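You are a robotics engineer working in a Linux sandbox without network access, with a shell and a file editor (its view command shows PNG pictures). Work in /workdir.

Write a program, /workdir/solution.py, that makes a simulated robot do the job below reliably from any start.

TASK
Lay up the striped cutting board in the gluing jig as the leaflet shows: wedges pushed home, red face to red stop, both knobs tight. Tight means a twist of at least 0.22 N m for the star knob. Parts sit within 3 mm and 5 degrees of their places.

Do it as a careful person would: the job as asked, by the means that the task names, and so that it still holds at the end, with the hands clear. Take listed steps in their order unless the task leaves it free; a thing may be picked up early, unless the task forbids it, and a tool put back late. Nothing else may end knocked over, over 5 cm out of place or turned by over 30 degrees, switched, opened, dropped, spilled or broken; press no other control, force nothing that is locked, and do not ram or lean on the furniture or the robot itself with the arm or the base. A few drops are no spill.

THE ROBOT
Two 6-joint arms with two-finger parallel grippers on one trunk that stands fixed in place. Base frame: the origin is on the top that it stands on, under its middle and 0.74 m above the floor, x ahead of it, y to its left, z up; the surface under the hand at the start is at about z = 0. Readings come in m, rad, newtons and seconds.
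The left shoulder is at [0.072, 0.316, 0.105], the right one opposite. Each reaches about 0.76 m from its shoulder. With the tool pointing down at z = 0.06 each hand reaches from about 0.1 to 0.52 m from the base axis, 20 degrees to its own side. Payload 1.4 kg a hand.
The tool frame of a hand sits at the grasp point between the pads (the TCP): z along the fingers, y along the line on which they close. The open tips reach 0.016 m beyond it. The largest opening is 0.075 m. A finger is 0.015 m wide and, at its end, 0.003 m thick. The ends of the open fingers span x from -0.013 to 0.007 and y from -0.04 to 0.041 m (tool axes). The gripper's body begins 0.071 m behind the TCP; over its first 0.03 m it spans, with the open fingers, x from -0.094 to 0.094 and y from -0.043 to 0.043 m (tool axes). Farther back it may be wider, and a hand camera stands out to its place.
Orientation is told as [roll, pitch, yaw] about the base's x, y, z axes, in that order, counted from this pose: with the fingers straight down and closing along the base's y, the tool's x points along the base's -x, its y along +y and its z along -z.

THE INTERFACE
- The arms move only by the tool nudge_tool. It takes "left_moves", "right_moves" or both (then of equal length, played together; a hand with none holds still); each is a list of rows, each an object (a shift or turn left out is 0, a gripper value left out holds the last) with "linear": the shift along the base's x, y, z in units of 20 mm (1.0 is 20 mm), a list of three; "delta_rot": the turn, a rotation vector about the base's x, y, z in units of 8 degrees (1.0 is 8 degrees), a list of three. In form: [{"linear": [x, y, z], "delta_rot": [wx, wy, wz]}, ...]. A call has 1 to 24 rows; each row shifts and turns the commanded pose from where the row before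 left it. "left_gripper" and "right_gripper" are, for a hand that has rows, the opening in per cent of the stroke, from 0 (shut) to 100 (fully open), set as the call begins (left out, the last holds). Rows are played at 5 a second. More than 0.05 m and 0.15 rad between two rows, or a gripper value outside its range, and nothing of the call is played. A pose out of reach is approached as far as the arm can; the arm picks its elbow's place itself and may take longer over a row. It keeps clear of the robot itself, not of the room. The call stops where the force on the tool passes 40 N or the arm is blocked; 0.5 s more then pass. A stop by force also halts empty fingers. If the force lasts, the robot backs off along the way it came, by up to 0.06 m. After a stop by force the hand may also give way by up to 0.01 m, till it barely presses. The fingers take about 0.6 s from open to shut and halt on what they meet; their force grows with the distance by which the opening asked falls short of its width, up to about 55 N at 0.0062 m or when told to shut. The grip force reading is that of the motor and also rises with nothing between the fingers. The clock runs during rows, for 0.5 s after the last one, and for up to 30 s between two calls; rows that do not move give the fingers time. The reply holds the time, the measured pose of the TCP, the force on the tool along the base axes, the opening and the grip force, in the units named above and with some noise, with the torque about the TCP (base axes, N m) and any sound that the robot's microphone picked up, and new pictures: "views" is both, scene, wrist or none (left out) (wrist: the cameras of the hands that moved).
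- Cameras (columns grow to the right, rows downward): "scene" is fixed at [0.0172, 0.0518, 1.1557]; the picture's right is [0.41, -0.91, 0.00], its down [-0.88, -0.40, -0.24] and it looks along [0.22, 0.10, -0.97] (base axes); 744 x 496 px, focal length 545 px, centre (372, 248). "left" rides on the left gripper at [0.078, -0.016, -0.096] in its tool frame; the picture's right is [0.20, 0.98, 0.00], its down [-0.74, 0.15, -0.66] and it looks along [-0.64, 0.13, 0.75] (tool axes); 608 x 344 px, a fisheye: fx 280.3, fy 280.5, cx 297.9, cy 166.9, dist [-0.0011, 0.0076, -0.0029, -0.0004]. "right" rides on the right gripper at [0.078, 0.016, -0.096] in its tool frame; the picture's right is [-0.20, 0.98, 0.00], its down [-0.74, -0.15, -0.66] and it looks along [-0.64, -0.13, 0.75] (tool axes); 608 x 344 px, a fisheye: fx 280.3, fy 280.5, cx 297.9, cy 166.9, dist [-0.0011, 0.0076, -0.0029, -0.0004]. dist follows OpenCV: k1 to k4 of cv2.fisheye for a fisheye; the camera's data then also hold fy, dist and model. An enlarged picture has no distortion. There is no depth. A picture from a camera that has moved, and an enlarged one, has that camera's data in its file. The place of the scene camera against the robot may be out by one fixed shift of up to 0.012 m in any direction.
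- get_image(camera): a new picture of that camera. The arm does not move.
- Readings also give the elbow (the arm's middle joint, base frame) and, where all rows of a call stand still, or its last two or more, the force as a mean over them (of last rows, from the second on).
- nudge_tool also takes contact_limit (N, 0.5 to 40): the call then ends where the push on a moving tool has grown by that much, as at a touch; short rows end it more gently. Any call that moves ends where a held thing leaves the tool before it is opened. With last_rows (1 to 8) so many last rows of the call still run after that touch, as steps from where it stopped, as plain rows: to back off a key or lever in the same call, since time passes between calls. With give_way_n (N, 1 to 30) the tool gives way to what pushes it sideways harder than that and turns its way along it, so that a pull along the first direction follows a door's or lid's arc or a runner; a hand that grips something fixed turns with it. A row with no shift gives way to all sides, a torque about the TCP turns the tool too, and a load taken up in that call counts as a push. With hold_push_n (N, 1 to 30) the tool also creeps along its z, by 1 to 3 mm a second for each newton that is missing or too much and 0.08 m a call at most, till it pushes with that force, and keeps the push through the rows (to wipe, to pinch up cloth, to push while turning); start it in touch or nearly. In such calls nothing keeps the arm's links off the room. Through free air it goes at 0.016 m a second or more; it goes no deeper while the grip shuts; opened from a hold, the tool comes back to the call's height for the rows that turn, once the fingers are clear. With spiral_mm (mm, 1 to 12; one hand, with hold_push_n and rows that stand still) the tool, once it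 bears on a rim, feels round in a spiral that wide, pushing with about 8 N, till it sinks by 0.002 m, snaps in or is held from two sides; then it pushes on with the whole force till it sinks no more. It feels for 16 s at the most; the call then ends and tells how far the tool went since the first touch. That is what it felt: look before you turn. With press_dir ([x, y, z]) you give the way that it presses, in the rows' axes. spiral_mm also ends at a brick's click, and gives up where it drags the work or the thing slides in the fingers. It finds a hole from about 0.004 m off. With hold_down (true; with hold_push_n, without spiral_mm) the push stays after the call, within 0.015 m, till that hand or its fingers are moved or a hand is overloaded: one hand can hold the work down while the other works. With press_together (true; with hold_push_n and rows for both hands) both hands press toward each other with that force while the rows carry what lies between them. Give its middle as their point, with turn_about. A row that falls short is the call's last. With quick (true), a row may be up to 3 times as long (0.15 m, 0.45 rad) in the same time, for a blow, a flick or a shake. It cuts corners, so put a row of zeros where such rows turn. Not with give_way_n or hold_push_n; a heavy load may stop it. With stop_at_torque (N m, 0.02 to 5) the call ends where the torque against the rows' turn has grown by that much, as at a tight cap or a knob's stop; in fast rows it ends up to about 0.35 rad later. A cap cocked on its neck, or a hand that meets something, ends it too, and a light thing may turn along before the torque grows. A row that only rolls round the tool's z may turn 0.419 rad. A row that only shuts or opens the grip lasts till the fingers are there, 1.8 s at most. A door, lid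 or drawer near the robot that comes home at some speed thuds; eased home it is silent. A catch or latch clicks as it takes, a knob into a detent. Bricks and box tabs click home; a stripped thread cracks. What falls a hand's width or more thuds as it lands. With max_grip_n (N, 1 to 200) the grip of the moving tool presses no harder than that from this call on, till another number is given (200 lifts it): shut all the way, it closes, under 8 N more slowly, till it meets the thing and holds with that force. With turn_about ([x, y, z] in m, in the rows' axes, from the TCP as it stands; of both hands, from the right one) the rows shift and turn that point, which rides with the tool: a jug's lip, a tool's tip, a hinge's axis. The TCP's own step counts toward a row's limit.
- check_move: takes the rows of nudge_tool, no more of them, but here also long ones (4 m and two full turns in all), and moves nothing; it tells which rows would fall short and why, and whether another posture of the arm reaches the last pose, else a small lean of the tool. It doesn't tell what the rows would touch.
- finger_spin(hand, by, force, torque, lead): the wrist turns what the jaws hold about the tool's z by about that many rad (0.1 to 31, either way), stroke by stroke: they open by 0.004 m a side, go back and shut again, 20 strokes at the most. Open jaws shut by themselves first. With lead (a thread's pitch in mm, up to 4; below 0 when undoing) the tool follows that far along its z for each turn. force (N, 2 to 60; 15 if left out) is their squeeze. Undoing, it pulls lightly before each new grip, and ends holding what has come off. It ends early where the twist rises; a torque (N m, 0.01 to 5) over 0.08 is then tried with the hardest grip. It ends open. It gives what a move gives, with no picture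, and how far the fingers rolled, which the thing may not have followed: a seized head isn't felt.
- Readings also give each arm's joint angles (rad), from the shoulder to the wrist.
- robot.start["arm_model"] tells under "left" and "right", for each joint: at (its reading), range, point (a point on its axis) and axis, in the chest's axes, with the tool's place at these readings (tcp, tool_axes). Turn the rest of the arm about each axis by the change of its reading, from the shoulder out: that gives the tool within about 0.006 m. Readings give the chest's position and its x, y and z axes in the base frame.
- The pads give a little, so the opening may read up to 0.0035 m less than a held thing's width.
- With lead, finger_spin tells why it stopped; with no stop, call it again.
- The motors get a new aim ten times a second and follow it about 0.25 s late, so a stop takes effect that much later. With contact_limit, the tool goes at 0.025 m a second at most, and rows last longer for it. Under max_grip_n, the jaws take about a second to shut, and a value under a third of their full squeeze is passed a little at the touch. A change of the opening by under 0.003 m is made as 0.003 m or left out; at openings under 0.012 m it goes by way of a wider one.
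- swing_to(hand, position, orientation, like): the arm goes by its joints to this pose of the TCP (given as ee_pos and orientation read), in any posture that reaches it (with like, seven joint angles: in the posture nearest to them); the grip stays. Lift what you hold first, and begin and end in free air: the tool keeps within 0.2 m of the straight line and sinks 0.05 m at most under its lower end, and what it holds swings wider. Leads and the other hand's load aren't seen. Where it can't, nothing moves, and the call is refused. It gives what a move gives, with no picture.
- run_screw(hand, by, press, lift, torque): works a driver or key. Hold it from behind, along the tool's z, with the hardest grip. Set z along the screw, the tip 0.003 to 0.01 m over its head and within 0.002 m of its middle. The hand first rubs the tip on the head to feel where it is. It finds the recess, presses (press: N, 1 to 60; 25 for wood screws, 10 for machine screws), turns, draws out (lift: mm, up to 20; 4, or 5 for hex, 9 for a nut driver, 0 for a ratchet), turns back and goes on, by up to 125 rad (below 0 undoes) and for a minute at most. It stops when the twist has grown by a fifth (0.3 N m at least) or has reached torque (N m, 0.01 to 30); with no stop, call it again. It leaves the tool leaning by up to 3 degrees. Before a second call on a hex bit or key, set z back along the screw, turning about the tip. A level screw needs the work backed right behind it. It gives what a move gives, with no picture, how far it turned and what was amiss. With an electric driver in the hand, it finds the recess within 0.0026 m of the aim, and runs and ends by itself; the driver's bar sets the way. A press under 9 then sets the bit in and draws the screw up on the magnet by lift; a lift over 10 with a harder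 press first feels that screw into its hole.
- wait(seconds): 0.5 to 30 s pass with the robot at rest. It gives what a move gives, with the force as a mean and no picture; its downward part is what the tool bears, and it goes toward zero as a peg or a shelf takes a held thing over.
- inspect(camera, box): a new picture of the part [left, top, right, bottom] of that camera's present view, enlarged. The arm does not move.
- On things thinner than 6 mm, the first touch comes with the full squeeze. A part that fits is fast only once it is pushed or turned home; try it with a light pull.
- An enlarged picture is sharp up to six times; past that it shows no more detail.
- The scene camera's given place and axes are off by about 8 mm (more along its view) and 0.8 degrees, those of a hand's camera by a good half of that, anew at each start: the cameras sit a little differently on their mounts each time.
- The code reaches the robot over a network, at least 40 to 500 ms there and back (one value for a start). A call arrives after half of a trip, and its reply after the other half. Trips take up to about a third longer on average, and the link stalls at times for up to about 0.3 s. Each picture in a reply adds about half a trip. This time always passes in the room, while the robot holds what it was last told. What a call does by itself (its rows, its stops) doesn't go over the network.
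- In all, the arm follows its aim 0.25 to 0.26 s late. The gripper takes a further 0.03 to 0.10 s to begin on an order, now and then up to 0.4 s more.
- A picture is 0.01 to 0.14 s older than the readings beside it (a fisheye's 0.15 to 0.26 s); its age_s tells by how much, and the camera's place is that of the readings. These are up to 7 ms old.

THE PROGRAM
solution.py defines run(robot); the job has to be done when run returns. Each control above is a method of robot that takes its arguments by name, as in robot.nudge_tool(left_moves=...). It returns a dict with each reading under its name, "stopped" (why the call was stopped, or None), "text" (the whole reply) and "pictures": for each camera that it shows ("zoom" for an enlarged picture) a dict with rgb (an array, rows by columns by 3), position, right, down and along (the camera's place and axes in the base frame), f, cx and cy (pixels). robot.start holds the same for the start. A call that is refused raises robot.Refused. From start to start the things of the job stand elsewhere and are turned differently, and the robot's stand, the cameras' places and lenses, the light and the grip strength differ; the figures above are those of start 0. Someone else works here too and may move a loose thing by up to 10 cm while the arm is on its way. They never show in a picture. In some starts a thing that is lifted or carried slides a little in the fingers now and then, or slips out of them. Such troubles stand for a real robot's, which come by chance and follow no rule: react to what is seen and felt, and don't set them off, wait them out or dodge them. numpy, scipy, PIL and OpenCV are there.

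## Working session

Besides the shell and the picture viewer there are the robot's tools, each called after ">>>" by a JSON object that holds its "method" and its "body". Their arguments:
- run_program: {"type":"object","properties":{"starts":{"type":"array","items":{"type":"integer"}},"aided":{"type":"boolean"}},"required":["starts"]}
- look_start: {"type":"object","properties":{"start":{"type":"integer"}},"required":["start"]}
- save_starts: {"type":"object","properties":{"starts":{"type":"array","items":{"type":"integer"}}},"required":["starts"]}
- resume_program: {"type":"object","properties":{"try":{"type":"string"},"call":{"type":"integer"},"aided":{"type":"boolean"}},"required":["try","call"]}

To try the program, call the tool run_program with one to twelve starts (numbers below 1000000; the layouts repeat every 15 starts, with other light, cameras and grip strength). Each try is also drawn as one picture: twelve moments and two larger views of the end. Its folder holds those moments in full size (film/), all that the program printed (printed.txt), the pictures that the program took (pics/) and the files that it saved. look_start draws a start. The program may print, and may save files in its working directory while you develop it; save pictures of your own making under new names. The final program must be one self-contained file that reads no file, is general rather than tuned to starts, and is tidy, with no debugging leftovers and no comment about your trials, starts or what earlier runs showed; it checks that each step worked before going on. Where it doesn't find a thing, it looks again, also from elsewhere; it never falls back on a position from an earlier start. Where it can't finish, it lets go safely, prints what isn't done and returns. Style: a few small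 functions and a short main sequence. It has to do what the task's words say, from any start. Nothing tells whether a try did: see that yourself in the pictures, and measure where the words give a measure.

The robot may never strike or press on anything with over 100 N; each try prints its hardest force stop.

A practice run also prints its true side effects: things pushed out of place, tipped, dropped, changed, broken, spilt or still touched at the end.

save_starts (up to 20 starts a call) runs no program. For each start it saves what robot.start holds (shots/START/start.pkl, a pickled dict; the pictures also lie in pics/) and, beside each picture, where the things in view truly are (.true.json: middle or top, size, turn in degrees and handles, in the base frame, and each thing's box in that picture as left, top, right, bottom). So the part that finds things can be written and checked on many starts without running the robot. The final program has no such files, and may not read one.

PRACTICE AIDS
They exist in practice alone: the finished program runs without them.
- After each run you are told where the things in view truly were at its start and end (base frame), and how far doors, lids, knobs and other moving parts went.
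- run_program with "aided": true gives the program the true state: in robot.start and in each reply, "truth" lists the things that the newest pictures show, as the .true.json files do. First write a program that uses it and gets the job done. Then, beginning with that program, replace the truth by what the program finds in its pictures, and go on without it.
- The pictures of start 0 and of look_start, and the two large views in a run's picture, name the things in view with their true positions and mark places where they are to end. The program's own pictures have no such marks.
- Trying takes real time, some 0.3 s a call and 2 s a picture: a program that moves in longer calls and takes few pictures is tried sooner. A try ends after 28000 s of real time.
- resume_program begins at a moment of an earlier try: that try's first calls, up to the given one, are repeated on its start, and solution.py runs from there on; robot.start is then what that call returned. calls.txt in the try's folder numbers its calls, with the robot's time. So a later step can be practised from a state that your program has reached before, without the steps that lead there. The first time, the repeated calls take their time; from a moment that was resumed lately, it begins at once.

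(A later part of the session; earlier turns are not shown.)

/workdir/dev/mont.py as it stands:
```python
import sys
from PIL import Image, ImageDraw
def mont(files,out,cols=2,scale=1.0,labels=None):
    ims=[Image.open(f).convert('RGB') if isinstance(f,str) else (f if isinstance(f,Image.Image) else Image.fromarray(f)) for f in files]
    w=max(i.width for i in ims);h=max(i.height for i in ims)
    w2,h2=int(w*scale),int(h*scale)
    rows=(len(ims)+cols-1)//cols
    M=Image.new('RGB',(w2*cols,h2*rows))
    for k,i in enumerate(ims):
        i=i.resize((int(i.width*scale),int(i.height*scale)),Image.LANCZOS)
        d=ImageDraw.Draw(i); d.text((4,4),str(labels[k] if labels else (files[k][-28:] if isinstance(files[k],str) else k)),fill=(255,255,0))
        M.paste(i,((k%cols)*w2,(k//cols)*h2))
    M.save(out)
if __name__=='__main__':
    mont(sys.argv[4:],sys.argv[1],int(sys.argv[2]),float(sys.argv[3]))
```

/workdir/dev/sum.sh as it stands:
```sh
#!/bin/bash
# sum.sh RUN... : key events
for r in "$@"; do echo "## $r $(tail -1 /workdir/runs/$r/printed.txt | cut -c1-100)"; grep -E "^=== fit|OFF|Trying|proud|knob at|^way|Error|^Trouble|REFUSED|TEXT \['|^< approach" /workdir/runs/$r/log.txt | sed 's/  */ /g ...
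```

View /workdir/dev/m1.png

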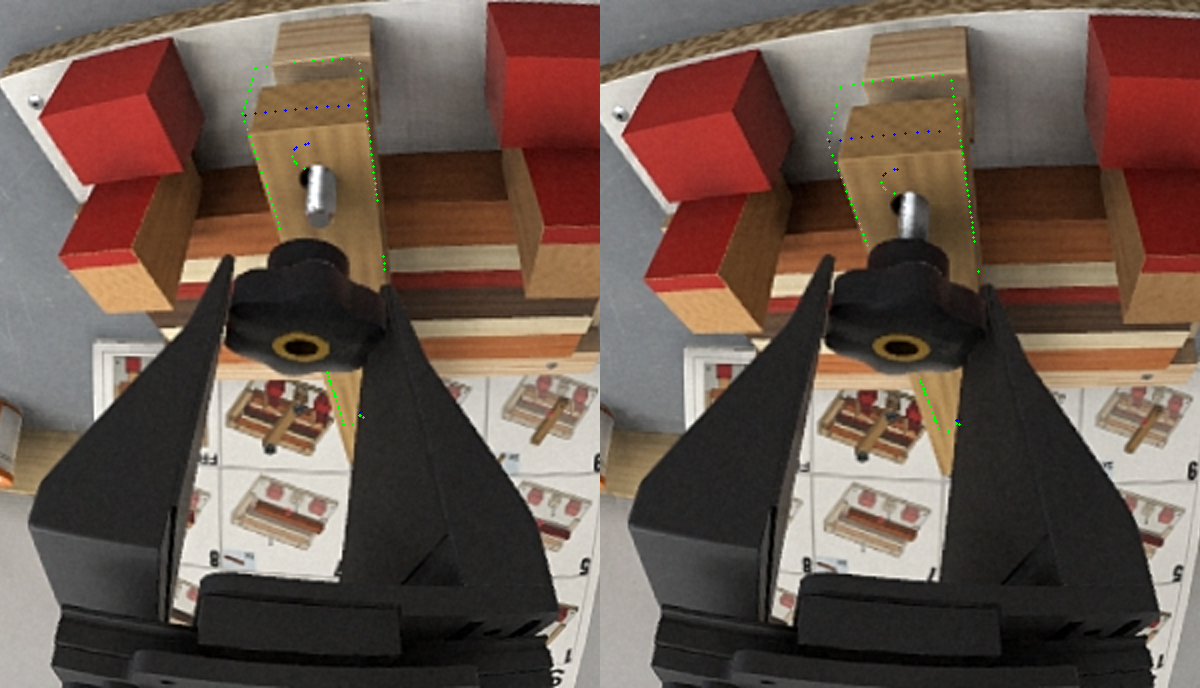

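>>> {"method": "run_program", "body": {"starts": [22,23,24,25,26,27,28,29], "aided": true}}

```text
start 22: the program ran to its end; ended at 1017 s after 451 calls; force stops 0; side effects: none; picture: runs/031_start22/film.png
truly, at the start (base frame, m): cherry strip middle [0.639, 0.394, 0.015], turned -127.0 degrees; maple strip middle [0.213, 0.264, 0.015], turned 47.0 degrees; walnut strip middle [0.157, 0.017, 0.015], turned -130.0 degrees; padauk strip middle [0.28, 0.482, 0.015], turned -163.0 degrees; maple strip middle [0.702, 0.338, 0.015], turned -134.0 degrees; cherry strip middle [0.556, 0.568, 0.015], turned 143.0 degrees; wedge middle [0.042, 0.142, 0.033], turned -28.0 degrees; wedge middle [0.4, -0.093, 0.033], turned -116.0 degrees; oak caul middle [0.24, -0.056, 0.013], turned -45.0 degrees; star knob middle [0.042, -0.149, 0.012], turned 29.0 degrees; star knob middle [0.229, -0.174, 0.012], turned -33.0 degrees; lid middle [0.267, -0.351, 0.088], turned -135.0 degrees; hand cleaner tub middle [0.267, -0.351, 0.045], turned -135.0 degrees; leaflet middle [0.627, 0.035, 0.133], turned -135.0 degrees
truly, at the end (base frame, m): cherry strip middle [0.384, 0.224, 0.033], turned -135.0 degrees; maple strip middle [0.444, 0.164, 0.033], turned -135.0 degrees; walnut strip middle [0.427, 0.181, 0.033], turned 45.0 degrees; padauk strip middle [0.412, 0.197, 0.033], turned -135.0 degrees; maple strip middle [0.4, 0.208, 0.033], turned -135.0 degrees; cherry strip middle [0.461, 0.148, 0.033], turned -135.0 degrees; wedge middle [0.042, 0.142, 0.033], turned -28.0 degrees; wedge middle [0.416, 0.303, 0.061], turned -135.0 degrees; oak caul middle [0.24, -0.056, 0.013], turned -45.0 degrees; star knob middle [0.042, -0.149, 0.012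], turned 29.0 degrees; star knob middle [0.229, -0.174, 0.012], turned -33.0 degrees; leaflet middle [0.631, 0.034, 0.133], turned -134.0 degrees; lid middle [0.267, -0.351, 0.088], turned -135.0 degrees; hand cleaner tub middle [0.267, -0.351, 0.045], turned -135.0 degrees
FAIL Trouble('the wedge does not get into its place')
fitted 7 calls 451 cpu 65

start 23: the program ran to its end; ended at 336 s after 158 calls; force stops 0; side effects: none; picture: runs/031_start23/film.png
truly, at the start (base frame, m): cherry strip middle [0.378, 0.58, 0.015], turned -63.0 degrees; maple strip middle [0.113, 0.032, 0.015], turned -71.0 degrees; walnut strip middle [0.282, -0.069, 0.015], turned -100.0 degrees; padauk strip middle [0.218, 0.558, 0.015], turned -101.0 degrees; maple strip middle [0.502, 0.677, 0.015], turned -88.0 degrees; cherry strip middle [0.079, 0.539, 0.015], turned -119.0 degrees; wedge middle [0.459, 0.056, 0.033], turned 29.0 degrees; wedge middle [0.488, 0.252, 0.033], turned -163.0 degrees; oak caul middle [0.367, -0.046, 0.013], turned 4.0 degrees; star knob middle [0.571, -0.042, 0.012], turned 89.0 degrees; star knob middle [0.503, -0.154, 0.012], turned -81.0 degrees; leaflet middle [0.621, 0.28, 0.133], turned -90.0 degrees; lid middle [0.637, -0.21, 0.088], turned -90.0 degrees; hand cleaner tub middle [0.637, -0.21, 0.045], turned -90.0 degrees; leaflet middle [0.586, -0.67, 0.133], turned -90.0 degrees; narrow rail middle [0.172, -0.641, 0.01], turned -89.0 degrees
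truly, at the end (base frame, m): cherry strip middle [0.378, 0.58, 0.015], turned -63.0 degrees; maple strip middle [0.398, 0.28, 0.033], turned -90.0 degrees; walnut strip middle [0.364, 0.279, 0.033], turned -90.0 degrees; padauk strip middle [0.218, 0.558, 0.015], turned -101.0 degrees; maple strip middle [0.502, 0.677, 0.015], turned -88.0 degrees; cherry strip middle [0.421, 0.28, 0.033], turned 90.0 degrees; wedge middle [0.459, 0.056, 0.033], turned 29.0 degrees; wedge middle [0.488, 0.252, 0.033], turned -163.0 degrees; oak caul middle [0.367, -0.046, 0.013], turned 4.0 degrees; star knob middle [0.571, -0.042, 0.012], turned 89.0 degrees; star knob middle [0.503, -0.154, 0.012], turned -81.0 degrees; leaflet middle [0.621, 0.28, 0.133], turned -90.0 degrees; narrow rail middle [0.172, -0.641, 0.01], turned -89.0 degrees; wide rail middle [0.172, -0.724, 0.01], turned -91.0 degrees; narrow rail middle [0.172, -0.812, 0.01], turned -88.0 degrees
FAIL Trouble('the walnut does not get into its place')
fitted 2 calls 158 cpu 58

start 24: the program ran to its end; ended at 396 s after 160 calls; force stops 0; side effects: none; picture: runs/031_start24/film.png
truly, at the start (base frame, m): cherry strip middle [0.364, 0.556, 0.015], turned -89.0 degrees; maple strip middle [0.156, 0.153, 0.015], turned 109.0 degrees; walnut strip middle [0.281, -0.095, 0.015], turned -101.0 degrees; padauk strip middle [0.121, 0.574, 0.015], turned 128.0 degrees; maple strip middle [0.551, 0.597, 0.015], turned 55.0 degrees; cherry strip middle [0.278, 0.524, 0.015], turned -96.0 degrees; wedge middle [0.444, -0.186, 0.033], turned 169.0 degrees; wedge middle [0.36, 0.041, 0.033], turned 57.0 degrees; oak caul middle [0.369, -0.188, 0.013], turned -173.0 degrees; star knob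 middle [0.168, 0.001, 0.012], turned -90.0 degrees; star knob middle [0.451, -0.093, 0.012], turned -64.0 degrees; lid middle [0.637, -0.26, 0.088], turned -90.0 degrees; hand cleaner tub middle [0.637, -0.26, 0.045], turned -90.0 degrees
truly, at the end (base frame, m): cherry strip middle [0.364, 0.556, 0.015], turned -89.0 degrees; maple strip middle [0.398, 0.23, 0.033], turned 90.0 degrees; walnut strip middle [0.363, 0.231, 0.033], turned -90.0 degrees; padauk strip middle [0.121, 0.574, 0.015], turned 128.0 degrees; maple strip middle [0.551, 0.597, 0.015], turned 55.0 degrees; cherry strip middle [0.421, 0.23, 0.033], turned 90.0 degrees; wedge middle [0.444, -0.186, 0.033], turned 169.0 degrees; wedge middle [0.36, 0.041, 0.033], turned 57.0 degrees; oak caul middle [0.369, -0.188, 0.013], turned -173.0 degrees; star knob middle [0.168, 0.001, 0.012], turned -90.0 degrees; star knob middle [0.451, -0.093, 0.012], turned -64.0 degrees; leaflet middle [0.622, 0.234, 0.133], turned -91.0 degrees; narrow rail middle [0.172, -0.691, 0.01], turned -89.0 degrees; wide rail middle [0.172, -0.774, 0.01], turned -91.0 degrees; narrow rail middle [0.172, -0.862, 0.01], turned -88.0 degrees
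FAIL Trouble('the walnut does not get into its place')
fitted 2 calls 160 cpu 54

start 25: the program ran to its end; ended at 490 s after 250 calls; force stops 0; side effects: none; picture: runs/031_start25/film.png
truly, at the start (base frame, m): cherry strip middle [0.328, 0.537, 0.015], turned -109.0 degrees; maple strip middle [0.232, -0.095, 0.015], turned -92.0 degrees; walnut strip middle [0.305, -0.072, 0.015], turned -85.0 degrees; padauk strip middle [0.079, 0.503, 0.015], turned -54.0 degrees; maple strip middle [0.446, 0.508, 0.015], turned -101.0 degrees; cherry strip middle [0.234, 0.611, 0.015], turned 94.0 degrees; wedge middle [0.161, 0.141, 0.033], turned -51.0 degrees; wedge middle [0.398, -0.277, 0.033], turned -114.0 degrees; oak caul middle [0.441, -0.056, 0.013], turned 12.0 degrees; star knob middle [0.134, 0.019, 0.012], turned -85.0 degrees; star knob middle [0.43, -0.214, 0.012], turned 76.0 degrees; leaflet middle [0.63, 0.263, 0.133], turned -91.0 degrees; lid middle [0.637, -0.26, 0.088], turned -90.0 degrees; hand cleaner tub middle [0.637, -0.26, 0.045], turned -90.0 degrees
truly, at the end (base frame, m): cherry strip middle [0.421, 0.231, 0.033], turned 90.0 degrees; maple strip middle [0.398, 0.23, 0.033], turned -90.0 degrees; walnut strip middle [0.374, 0.23, 0.033], turned -90.0 degrees; padauk strip middle [0.352, 0.229, 0.033], turned 90.0 degrees; maple strip middle [0.446, 0.508, 0.015], turned -101.0 degrees; cherry strip middle [0.234, 0.611, 0.015], turned 94.0 degrees; wedge middle [0.161, 0.141, 0.033], turned -51.0 degrees; wedge middle [0.398, -0.277, 0.033], turned -114.0 degrees; oak caul middle [0.441, -0.056, 0.013], turned 12.0 degrees; star knob middle [0.134, 0.019, 0.012], turned -85.0 degrees; star knob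 middle [0.43, -0.214, 0.012], turned 76.0 degrees; leaflet middle [0.63, 0.263, 0.133], turned -91.0 degrees; narrow rail middle [0.172, -0.691, 0.01], turned -89.0 degrees; wide rail middle [0.172, -0.774, 0.01], turned -91.0 degrees; narrow rail middle [0.172, -0.862, 0.01], turned -88.0 degrees
FAIL Trouble('the padauk does not get into its place')
fitted 3 calls 250 cpu 77

start 26: the program ran to its end; ended at 1496 s after 681 calls; force stops 0; side effects: none; picture: runs/031_start26/film.png
truly, at the start (base frame, m): cherry strip middle [0.411, 0.54, 0.015], turned -91.0 degrees; maple strip middle [0.239, -0.071, 0.015], turned -87.0 degrees; walnut strip middle [0.299, -0.086, 0.015], turned -86.0 degrees; padauk strip middle [0.233, 0.578, 0.015], turned -86.0 degrees; maple strip middle [0.615, 0.539, 0.015], turned -108.0 degrees; cherry strip middle [0.314, 0.593, 0.015], turned 102.0 degrees; wedge middle [0.623, -0.075, 0.033], turned 33.0 degrees; oak caul middle [0.413, -0.107, 0.013], turned -23.0 degrees; star knob middle [0.552, -0.17, 0.012], turned -179.0 degrees; star knob middle [0.131, -0.093, 0.012], turned -112.0 degrees; leaflet middle [0.605, 0.188, 0.133], turned -84.0 degrees; lid middle [0.637, -0.26, 0.088], turned -90.0 degrees; hand cleaner tub middle [0.637, -0.26, 0.045], turned -90.0 degrees
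truly, at the end (base frame, m): cherry strip middle [0.313, 0.231, 0.033], turned 90.0 degrees; maple strip middle [0.398, 0.231, 0.033], turned -90.0 degrees; walnut strip middle [0.374, 0.231, 0.033], turned -90.0 degrees; padauk strip middle [0.352, 0.23, 0.033], turned 90.0 degrees; maple strip middle [0.336, 0.231, 0.033], turned 90.0 degrees; cherry strip middle [0.421, 0.231, 0.033], turned -90.0 degrees; wedge middle [0.28, 0.153, 0.061], turned -90.0 degrees; wedge middle [0.28, 0.309, 0.061], turned -90.0 degrees; oak caul middle [0.347, 0.229, 0.061], turned 90.0 degrees; star knob middle [0.431, -0.073, 0.015], turned 34.0 degrees; star knob middle [0.247, 0.23, 0.084], turned -119.0 degrees; narrow rail middle [0.172, -0.691, 0.01], turned -89.0 degrees; wide rail middle [0.172, -0.774, 0.01], turned -91.0 degrees; leaflet middle [0.605, 0.188, 0.133], turned -84.0 degrees; lid middle [0.637, -0.26, 0.088], turned -90.0 degrees; hand cleaner tub middle [0.637, -0.26, 0.045], turned -90.0 degrees
FAIL Trouble('the knob does not get into its place')
fitted 10 calls 681 cpu 74

start 27: the program ran to its end; ended at 479 s after 197 calls; force stops 0; side effects: none; picture: runs/031_start27/film.png
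truly, at the start (base frame, m): cherry strip middle [0.297, 0.592, 0.015], turned 94.0 degrees; maple strip middle [0.187, -0.02, 0.015], turned -91.0 degrees; walnut strip middle [0.367, -0.253, 0.015], turned -18.0 degrees; padauk strip middle [0.037, 0.499, 0.015], turned -156.0 degrees; maple strip middle [0.399, 0.562, 0.015], turned 105.0 degrees; cherry strip middle [0.241, 0.547, 0.015], turned -89.0 degrees; wedge middle [0.496, -0.047, 0.033], turned -95.0 degrees; wedge middle [0.458, -0.136, 0.033], turned -133.0 degrees; oak caul middle [0.248, -0.059, 0.013], turned -7.0 degrees; star knob middle [0.098, -0.058, 0.012], turned -89.0 degrees; star knob middle [0.106, 0.006, 0.012], turned -127.0 degrees; leaflet middle [0.577, 0.235, 0.133], turned -91.0 degrees; lid middle [0.587, -0.21, 0.088], turned -90.0 degrees; hand cleaner tub middle [0.587, -0.21, 0.045], turned -90.0 degrees; leaflet middle [0.536, -0.67, 0.133], turned -90.0 degrees
truly, at the end (base frame, m): cherry strip middle [0.297, 0.592, 0.015], turned 94.0 degrees; maple strip middle [0.348, 0.281, 0.033], turned -90.0 degrees; walnut strip middle [0.314, 0.279, 0.033], turned 91.0 degrees; padauk strip middle [0.037, 0.499, 0.015], turned -156.0 degrees; maple strip middle [0.399, 0.562, 0.015], turned 105.0 degrees; cherry strip middle [0.371, 0.28, 0.033], turned 90.0 degrees; wedge middle [0.496, -0.047, 0.033], turned -95.0 degrees; wedge middle [0.458, -0.136, 0.033], turned -133.0 degrees; oak caul middle [0.248, -0.059, 0.013], turned -7.0 degrees; star knob middle [0.098, -0.058, 0.012], turned -89.0 degrees; star knob middle [0.106, 0.006, 0.012], turned -127.0 degrees; leaflet middle [0.577, 0.235, 0.133], turned -91.0 degrees; narrow rail middle [0.122, -0.641, 0.01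], turned -89.0 degrees; wide rail middle [0.122, -0.724, 0.01], turned -91.0 degrees; narrow rail middle [0.122, -0.812, 0.01], turned -88.0 degrees; leaflet middle [0.536, -0.67, 0.133], turned -90.0 degrees
FAIL Trouble('the walnut does not get into its place')
fitted 2 calls 197 cpu 77

start 28: the program ran to its end; ended at 345 s after 161 calls; force stops 0; side effects: none; picture: runs/031_start28/film.png
truly, at the start (base frame, m): cherry strip middle [0.311, 0.58, 0.015], turned -90.0 degrees; maple strip middle [0.094, -0.004, 0.015], turned 79.0 degrees; walnut strip middle [0.211, -0.056, 0.015], turned -80.0 degrees; padauk strip middle [0.148, 0.634, 0.015], turned 40.0 degrees; maple strip middle [0.493, 0.641, 0.015], turned 135.0 degrees; cherry strip middle [0.364, 0.61, 0.015], turned 93.0 degrees; wedge middle [0.37, -0.085, 0.033], turned -162.0 degrees; wedge middle [0.369, -0.22, 0.033], turned -105.0 degrees; oak caul middle [0.303, -0.061, 0.013], turned 172.0 degrees; star knob middle [0.525, -0.082, 0.012], turned -62.0 degrees; star knob middle [0.398, 0.013, 0.012], turned -12.0 degrees; lid middle [0.587, -0.21, 0.088], turned -90.0 degrees; hand cleaner tub middle [0.587, -0.21, 0.045], turned -90.0 degrees; leaflet middle [0.536, -0.67, 0.133], turned -90.0 degrees
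truly, at the end (base frame, m): cherry strip middle [0.371, 0.279, 0.033], turned 90.0 degrees; maple strip middle [0.348, 0.281, 0.033], turned 90.0 degrees; walnut strip middle [0.313, 0.281, 0.033], turned -90.0 degrees; padauk strip middle [0.148, 0.634, 0.015], turned 40.0 degrees; maple strip middle [0.493, 0.641, 0.015], turned 135.0 degrees; cherry strip middle [0.364, 0.61, 0.015], turned 93.0 degrees; wedge middle [0.37, -0.085, 0.033], turned -162.0 degrees; wedge middle [0.369, -0.22, 0.033], turned -105.0 degrees; oak caul middle [0.303, -0.061, 0.013], turned 172.0 degrees; star knob middle [0.398, 0.013, 0.012], turned -12.0 degrees; leaflet middle [0.547, 0.278, 0.133], turned -92.0 degrees; narrow rail middle [0.122, -0.641, 0.01], turned -89.0 degrees; wide rail middle [0.122, -0.724, 0.01], turned -91.0 degrees; narrow rail middle [0.122, -0.812, 0.01], turned -88.0 degrees; leaflet middle [0.536, -0.67, 0.133], turned -90.0 degrees
FAIL Trouble('the walnut does not get into its place')
fitted 2 calls 161 cpu 57

start 29: the program ran to its end; ended at 359 s after 173 calls; force stops 0; side effects: none; picture: runs/031_start29/film.png
truly, at the start (base frame, m): cherry strip middle [0.377, 0.558, 0.015], turned -85.0 degrees; maple strip middle [0.237, -0.07, 0.015], turned -91.0 degrees; walnut strip middle [0.281, -0.053, 0.015], turned -91.0 degrees; padauk strip middle [0.141, 0.367, 0.015], turned 83.0 degrees; maple strip middle [0.444, 0.544, 0.015], turned -85.0 degrees; cherry strip middle [0.291, 0.562, 0.015], turned -92.0 degrees; wedge middle [0.184, 0.114, 0.033], turned -154.0 degrees; wedge middle [0.539, -0.09, 0.033], turned -137.0 degrees; oak caul middle [0.501, -0.008, 0.013], turned -98.0 degrees; star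 knob middle [0.167, 0.042, 0.012], turned -45.0 degrees; star knob middle [0.374, -0.146, 0.012], turned -131.0 degrees; lid middle [0.637, -0.26, 0.088], turned -90.0 degrees; hand cleaner tub middle [0.637, -0.26, 0.045], turned -90.0 degrees
truly, at the end (base frame, m): cherry strip middle [0.377, 0.558, 0.015], turned -85.0 degrees; maple strip middle [0.237, -0.07, 0.015], turned -91.0 degrees; walnut strip middle [0.364, 0.231, 0.033], turned -91.0 degrees; padauk strip middle [0.141, 0.367, 0.015], turned 83.0 degrees; maple strip middle [0.398, 0.231, 0.033], turned 90.0 degrees; cherry strip middle [0.421, 0.23, 0.033], turned 90.0 degrees; wedge middle [0.184, 0.114, 0.033], turned -154.0 degrees; wedge middle [0.539, -0.09, 0.033], turned -137.0 degrees; oak caul middle [0.501, -0.008, 0.013], turned -98.0 degrees; star knob middle [0.167, 0.042, 0.012], turned -45.0 degrees; star knob middle [0.374, -0.146, 0.012], turned -131.0 degrees; leaflet middle [0.591, 0.271, 0.133], turned -86.0 degrees; narrow rail middle [0.172, -0.691, 0.01], turned -89.0 degrees; wide rail middle [0.172, -0.774, 0.01], turned -91.0 degrees; narrow rail middle [0.172, -0.862, 0.01], turned -88.0 degrees
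FAIL Trouble('the walnut does not get into its place')
fitted 2 calls 173 cpu 55
```

```bash
cd /workdir; sort -k2 -n dev/mon.txt | tail -1; for s in 23 24 25 27 28 29; do echo "## $s"; grep -B3 -m1 "Trying again" runs/031_start$s/log.txt | sed 's/  */ /g' | cut -c1-140; done; dev/sum.sh 031_start22 | tail -12;  dev/sum.sh 031_start26 | tail -42
```

```text
00:52:42 2199 0.73
## 23
 measure#147 walnut True share 0.62 moved [-1.14 9.15 3.15 -0.38 1.04 0.27]
 OFF walnut [-1.13 9.14 3.15 -0.38 1.04 0.27] ('true', [0.364, 0.279, 0.033], -90.0, 0)
< inspect cpu 0.3 
Trying again: the walnut lies 3.1 mm and 1.0 degrees off its place
## 24
 measure#151 walnut True share 0.57 moved [-5.52 9.03 3.43 -0.75 0.33 0.01]
 OFF walnut [-5.51 9.02 3.42 -0.75 0.34 0.01] ('true', [0.363, 0.231, 0.033], -90.0, 0)
< inspect cpu 0.3 
Trying again: the walnut lies 3.4 mm and 0.3 degrees off its place
## 25
 #249 489.6 nudge {'left_moves': 7} [0.3402, 0.3116, 0.1304] F [-4.3, -0.5, -1.6] gap 0.075 
 #250 490.4 nudge {'left_moves': 1, 'views': 'wrist'} [0.3402, 0.3116, 0.1304] F [-5.4, -0.2, -2.7] gap 0.075 
 measure#250 jig True share 0.85 moved [-0.68 -0.85 -0.18 -0.14 0.12 -0.01]
Trying again: the padauk is not where it was put
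## 27
 measure#188 walnut True share 0.82 moved [-2.39 8.88 3.04 -0.54 0.62 -0.08]
 OFF walnut [-2.38 8.87 3.03 -0.54 0.62 -0.08] ('true', [0.314, 0.279, 0.033], 91.0, 0)
< inspect cpu 0.2 
Trying again: the walnut lies 3.0 mm and 0.6 degrees off its place
## 28
 measure#150 walnut True share 0.57 moved [-2.85 8.99 3.65 -0.61 1.35 0.26]
 OFF walnut [-2.84 8.98 3.64 -0.61 1.35 0.26] ('true', [0.313, 0.281, 0.033], -90.0, 0)
< inspect cpu 0.3 
Trying again: the walnut lies 3.6 mm and 1.3 degrees off its place
## 29
 settled 1 [-0.09 0.62 0.19 -0.48 0. -0.02]
 #95 204.5 nudge {'left_moves': 6} [0.4368, 0.5772, 0.0217] F [5.9, 6.0, 1.4] gap 0.0461 
 miss [-3.59 -2.28 -7.7 ] [-1.06 1.48 0. ] dq [ 0.03 1.2 -0.25 0.88 0.16 -0. ]
Trying again: a finger has landed on something at the maple
 OFF cherry [-0.09 -0.38 -0.08 -0.22 -0.28 -0.09] ('true', [0.384, 0.224, 0.033], -135.0, 0)
=== fit wedge
 2.6 ('cost 28.5', 'right', ([ 0. , 0. , 60. , 0. , -0. , 90.01]), np.int64(56))
 1.5 ('cost 0.6', 'left', ([ 0., 0., 60., 0., 0., 0.]), np.int64(58))
 OFF wedge [ 0.09 0.61 0.2 -0.49 0.06 -0.05] ('true', [0.417, 0.303, 0.061], -135.0, 1)
proud 0.2009562705504031
 OFF wedge [-0.08 0.58 -0.25 -0.59 -0.15 -0.03] ('true', [0.416, 0.303, 0.061], -135.0, 0)
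=== fit wedge
Trying again: the wedge is gone
Trying again: the wedge is gone
Trying again: the wedge is gone
Trying again: the wedge is gone
=== fit padauk
 0.9 ('cost 0.3', 'left', ([22., 0., 27., 0., 0., 0.]), np.int64(42))
 OFF padauk [ 0.55 -2.96 0.19 0.34 -0.11 -0.05] ('true', [0.339, 0.229, 0.033], 90.0, 0)
 OFF padauk [ 0.6 -0.02 -0.06 0.06 0.01 -0.05] ('true', [0.352, 0.23, 0.033], 90.0, 0)
=== fit maple
 3.9 ('cost 41.1', 'left', ([ 16.7 , 3.18, 24.86, -21.42, -31.6 , 6.14]), np.int64(36))
 0.8 ('cost 0.1', 'left', ([22., 0., 27., 0., 0., 0.]), np.int64(46))
 OFF maple [-0.66 -0.8 -0.4 0.04 -0.36 -0.1 ] ('true', [0.325, 0.231, 0.033], 90.0, 0)
 OFF maple [-0.44 0.26 -0.55 -0.05 -0.35 0.12] ('true', [0.336, 0.231, 0.033], 90.0, 0)
=== fit cherry
 0.5 ('cost 0.4', 'left', ([22., 0., 27., 0., 0., 0.]), np.int64(56))
 OFF cherry [-1.24 -1.26 0.5 0.33 0.18 -0.78] ('true', [0.302, 0.231, 0.033], 89.0, 0)
 OFF cherry [-0.6 0.16 -0.79 0.11 -0.41 0.04] ('true', [0.313, 0.231, 0.033], 90.0, 0)
=== fit wedge
 0.8 ('cost 25.2', 'left', ([ 0. , 0. , 60. , 0. , -0. , 180.01]), np.int64(58))
 0.7 ('cost 0.5', 'left', ([ 0., 0., 60., 0., 0., 0.]), np.int64(58))
 0.6 ('cost 0.5', 'left', ([ 0., 0., 60., 0., 0., 0.]), np.int64(58))
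 OFF wedge [-0. 0.85 0.61 0.17 -0.1 -0.05] ('true', [0.28, 0.309, 0.062], -90.0, 1)
proud 0.6083376300271262
 OFF wedge [-0.1 0.68 -0.09 -0.47 -0.17 -0.01] ('true', [0.28, 0.309, 0.061], -90.0, 0)
=== fit wedge
 0.9 ('cost 33.7', 'right', ([ 0. , 7.07, 57.07, -35.18, -35.18, -84.93]), np.int64(56))
 0.9 ('cost 0.9', 'left', ([ 0., 0., 60., 0., 0., 0.]), np.int64(58))
 OFF wedge [ 0.08 0.75 0.16 0.23 -0.03 -0.04] ('true', [0.28, 0.153, 0.062], -90.0, 1)
proud 0.1605050753114199
 OFF wedge [-0.01 0.63 -0.33 -0.27 -0.09 -0. ] ('true', [0.28, 0.153, 0.061], -90.0, 0)
=== fit caul
 1.4 ('cost 7.3', 'left', ([-58.74, -1.88, 22.67, 10.97, -9.97, -0.96]), np.int64(50))
 OFF caul [-0.08 0.51 -1.07 0.12 -0.26 0.3 ] ('true', [0.347, 0.231, 0.061], 90.0, 0)
=== fit knob
 0.4 ('cost 0.2', 'left', ([ 0., 0., 24., 0., 0., 0.]), np.float64(65.2))
knob at 0 [-0.52 -0.77 -0.77 0.01 -0. -0.01]
knob at circ [-0.51 0.61 -0.77 -0. -0. 0. ]
knob at 1 [ 0.75 0.37 -4.7 -0. -0. 0. ]
way (0, 60, -60)
 OFF knob [ 0.42 0.1 -1.91 -0.07 0.29 21.89] ('true', [0.247, 0.23, 0.084], -119.0, 0)
=== fit knob
 0.6 ('cost 28.1', 'right', ([ 1.74, 0. , 23.85, 0. , 10. , 0. ]), np.float64(65.2))
Trying again: the knob is gone
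Trying again: the knob is gone
Trying again: the knob is gone
Trying again: the knob is gone
```

```bash
cd /workdir; grep -E "measure#.*(wedge|knob) False|seek #|fail #" runs/031_start22/log.txt | tail -4;  grep -E "measure#.*(wedge|knob) False|seek #|fail #" runs/031_start26/log.txt | tail -6; grep -n -A12 "Trying again: a finger" runs/031_start29/log.txt | sed 's/  */ /g' | cut -c1-130 | head -5; grep -B22 -m1 "Trying again: a finger" runs/031_start29/log.txt | sed 's/  */ /g' | cut -c1-150;  python3 dev/mont.py dev/m1.png 2 1 runs/031_start24/o151.png runs/031_start27/o188.png runs/031_start25/o250.png runs/031_start25/o238.png 2>&1 | tail -1; ls runs/031_start25/o2[345]*
```

```text
    measure#449 wedge False share 0.22 moved [ 0.  0. -0.  0.  0.  0.]
     seek #449 wedge 0.20 [462.55  24.1 ] 1
    measure#451 wedge False share 0.24 moved [ 0.  0. -0.  0.  0.  0.]
     seek #451 wedge 0.26 [477.16  22.99] -60
    measure#677 knob False share 0.00 moved [-0.  0.  0.  0.  0.  0.]
     seek #677 knob 0.26 [385.93  84.79] -120
    measure#679 knob False share 0.00 moved [-0.  0.  0.  0.  0.  0.]
     seek #679 knob 0.23 [385.55  79.01] 165
    measure#681 knob False share 0.00 moved [0. 0. 0. 0. 0. 0.]
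     seek #681 knob 0.25 [383.08  78.38] 118
342:Trying again: a finger has landed on something at the maple
343- #96 205.3 swing {'hand': 'left'} [0.4357, 0.5769, 0.0205] F [-2.2, -1.5, -0.4] gap 0.0461 
344- #97 207.0 nudge {'left_moves': 5, 'left_gripper': 74.8} [0.4337, 0.5765, 0.0208] F [-4.7, -4.0, -1.9] gap 0.056 
345- #98 209.4 nudge {'left_moves': 9} [0.4352, 0.5759, 0.0726] F [-0.9, -0.8, -2.0] gap 0.056 
346- miss [-1.69 -1.12 -9.66] [-1.1 1.48 0.01] dq [-0. 1.66 -0.64 0.83 0.13 0.04]
=== fit maple
> pick maple 
> approach maple 
 #86 187.3 nudge {'left_moves': 5, 'left_gripper': 100.0} [0.4132, 0.3086, 0.1359] F [-5.2, 0.3, -2.5] gap 0.075 
 #87 188.1 swing {'hand': 'left'} [0.4134, 0.3084, 0.1364] F [-0.3, 0.1, -0.3] gap 0.075 
 #88 193.7 nudge {'left_moves': 24} [0.4347, 0.5517, 0.1278] F [-7.2, -6.2, -3.7] gap 0.075 
 #89 195.0 nudge {'left_moves': 4} [0.4358, 0.583, 0.1259] F [-6.3, -5.2, -4.4] gap 0.075 
 #90 195.8 nudge {'left_moves': 1, 'views': 'wrist'} [0.4358, 0.583, 0.1259] F [-7.1, -5.1, -3.5] gap 0.075 
 measure#90 cherry True share 0.99 moved [ 0.09 -2.72 -0.54 -0.26 -0.12 -0.14]
 measure#90 maple True share 1.00 moved [ 0.08 0.1 -0. 0. -0. -0.06]
 #91 198.7 nudge {'left_moves': 10} [0.4376, 0.5823, 0.0626] F [-3.1, -2.0, 0.3] gap 0.075 
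 miss [-1.8 1.46 2.11] [0.18 0.17 0.25] dq [ 0.2 -0.1 -0.34 0.43 0.25 0.05]
 #92 199.4 nudge {'left_moves': 1, 'views': 'wrist'} [0.4376, 0.5822, 0.0625] F [-2.9, -1.3, 0.7] gap 0.075 
 measure#92 cherry True share 1.00 moved [-0.2 -0.96 -0.53 -0.1 0. -0.18]
 measure#92 maple True share 0.69 moved [ 0.75 0.23 -0.03 -0.01 -0.01 -0.06]
< approach cpu 0.7 ('cost 0.5', 'left', array([22., 0., 27., 0., 0., 0.]), np.int64(46))
 #93 201.6 nudge {'left_moves': 5, 'left_gripper': 61.33} [0.4377, 0.5814, 0.0598] F [-7.7, -6.3, -2.9] gap 0.0461 
 #94 202.7 nudge {'left_moves': 3} [0.4395, 0.5794, 0.0532] F [3.7, 3.8, 2.1] gap 0.0461 
 miss [-0.5 0.04 -0.19] [-0.05 0.48 0.02] dq [-0.05 0.52 -0.91 0.78 0.28 0.08]
 settled 1 [-0.09 0.62 0.19 -0.48 0. -0.02]
 #95 204.5 nudge {'left_moves': 6} [0.4368, 0.5772, 0.0217] F [5.9, 6.0, 1.4] gap 0.0461 
 miss [-3.59 -2.28 -7.7 ] [-1.06 1.48 0. ] dq [ 0.03 1.2 -0.25 0.88 0.16 -0. ]
Trying again: a finger has landed on something at the maple
FileNotFoundError: [Errno 2] No such file or directory: 'runs/031_start25/o238.png'
runs/031_start25/o239.png
runs/031_start25/o250.png
```

```bash
cd /workdir; python3 dev/mont.py dev/m1.png 2 1 runs/031_start24/o151.png runs/031_start27/o188.png runs/031_start25/o250.png runs/031_start25/o239.png runs/031_start22/o451.png runs/031_start26/o681.png; grep -E "thing (wedge|knob)" runs/031_start22/log.txt runs/031_start26/log.txt | sed 's/  */ /g' | cut -c1-120 | cut -d/ -f2-; grep -E "(seek|fail) #.*(wedge|knob)" runs/031_start22/log.txt | head -20
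```

```text
031_start22/log.txt: thing wedge [416.84 -73.04 -0.02] [ -0.08 -0.09 -26.1 ] in jig [ 114.42 -213.14 -0.19 0.02 -0.
031_start22/log.txt: thing wedge [388.83 -97.9 0.01] [ 0.03 -0.03 -27.53] in jig [ 112.17 -250.52 -0.22 0.1 -0.14 1
031_start22/log.txt: thing knob [ 245.77 -155.7 -0.11] [ 0.03 0.09 -153.12] in jig [ 51.78 -392.5 -0.66 0.15 0.09 -
031_start22/log.txt: thing knob [260.27 299.83 0. ] [-0.01 -0. 8.45] in jig [-259.83 -59.91 -0.65 0.02 -0.14 53.41]
031_start22/log.txt: thing wedge [478.12 58.39 -0. ] [ -0. 0.01 128.44] in jig [ 65.13 -75.6 -0.07 -0.14 -0.09 173.
031_start22/log.txt: thing wedge [432.49 323.28 30.01] [ -0.64 0.2 -45.25] in jig [-155.08 78.58 29.75 -0.59 -0.16 
031_start22/log.txt: thing knob [ 243.14 -154.64 -0.44] [ 0.02 0.29 -153.17] in jig [ 50.83 -392.44 -0.85 0.05 0.23
031_start22/log.txt: thing knob [260.48 299.77 0. ] [-0. -0. 8.13] in jig [-259.51 -60.05 -0.57 0.01 -0.12 53.35]
031_start26/log.txt: thing wedge [625.57 -78.95 -1.57] [ 0.05 0.24 122.87] in jig [ 191.52 -306.79 -1.86 0.07 0.26 
031_start26/log.txt: thing wedge [180.12 103.04 -0.05] [ 0.09 -0.06 146.37] in jig [-254.46 -126.09 -0.18 0.12 -0.0
031_start26/log.txt: thing knob [ 553.85 -173.4 -0.11] [ 0.05 0.05 61.16] in jig [ 120.08 -401.45 -0.36 0.06 0.08 6
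031_start26/log.txt: thing knob [129.63 -93.82 -0.08] [ 0.07 -0.03 -52.97] in jig [-304.38 -323.1 -0.17 0.05 -0.01 
031_start26/log.txt: thing wedge [279.08 153.23 29.77] [-0.32 -0. -0.3 ] in jig [-155.01 -77.37 29.68 -0.27 -0.09 -
031_start26/log.txt: thing wedge [279.79 309.28 29.89] [-0.51 -0.09 -0.3 ] in jig [-155.1 78.68 29.94 -0.46 -0.17 -
031_start26/log.txt: thing knob [331.46 -43.5 0.01] [ 0.01 -0.01 -163.6 ] in jig [-101.58 -273.8 -0.17 0.13 0.05 -1
031_start26/log.txt: thing knob [246.67 230.75 71.16] [-0.06 0.38 1.49] in jig [-187.87 -0.05 71.09 -0.01 0.3 1.78]
     seek #9 wedge 0.74 [418.52 -72.36] -17
     seek #35 wedge 0.63 [389.63 -99.09] -33
     seek #6 knob 0.50 [ 349.67 -264.02] -57
     fail #6 knob 0.00 [ 349.67 -264.02] -57
     seek #9 knob 0.48 [ 249.62 -153.13] -159
     seek #12 knob 0.43 [263.29 300.38] -2
     seek #88 knob 0.29 [258.12 334.4 ] 171
     seek #90 knob 0.31 [238.   223.69] 142
     seek #102 knob 0.25 [291.88 297.7 ] 36
     seek #104 knob 0.16 [258.24 236.44] -20
     seek #141 wedge 0.35 [400.29 -58.15] -32
     seek #242 knob 0.29 [229.61 250.39] -28
     seek #353 wedge 0.57 [ 376.41 -114.27] -25
     seek #353 wedge 0.56 [ 377.37 -114.22] -21
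     seek #358 wedge 0.18 [454.97 -58.87] 73
     seek #358 knob 0.28 [ 226.52 -157.1 ] 3
     seek #363 wedge 0.45 [ 362.37 -136.43] 66
     seek #365 wedge 0.33 [354.17  -4.93] 77
     seek #394 wedge 0.85 [222.62  47.26] -130
     seek #399 wedge 0.32 [450.87  23.95] -2
```

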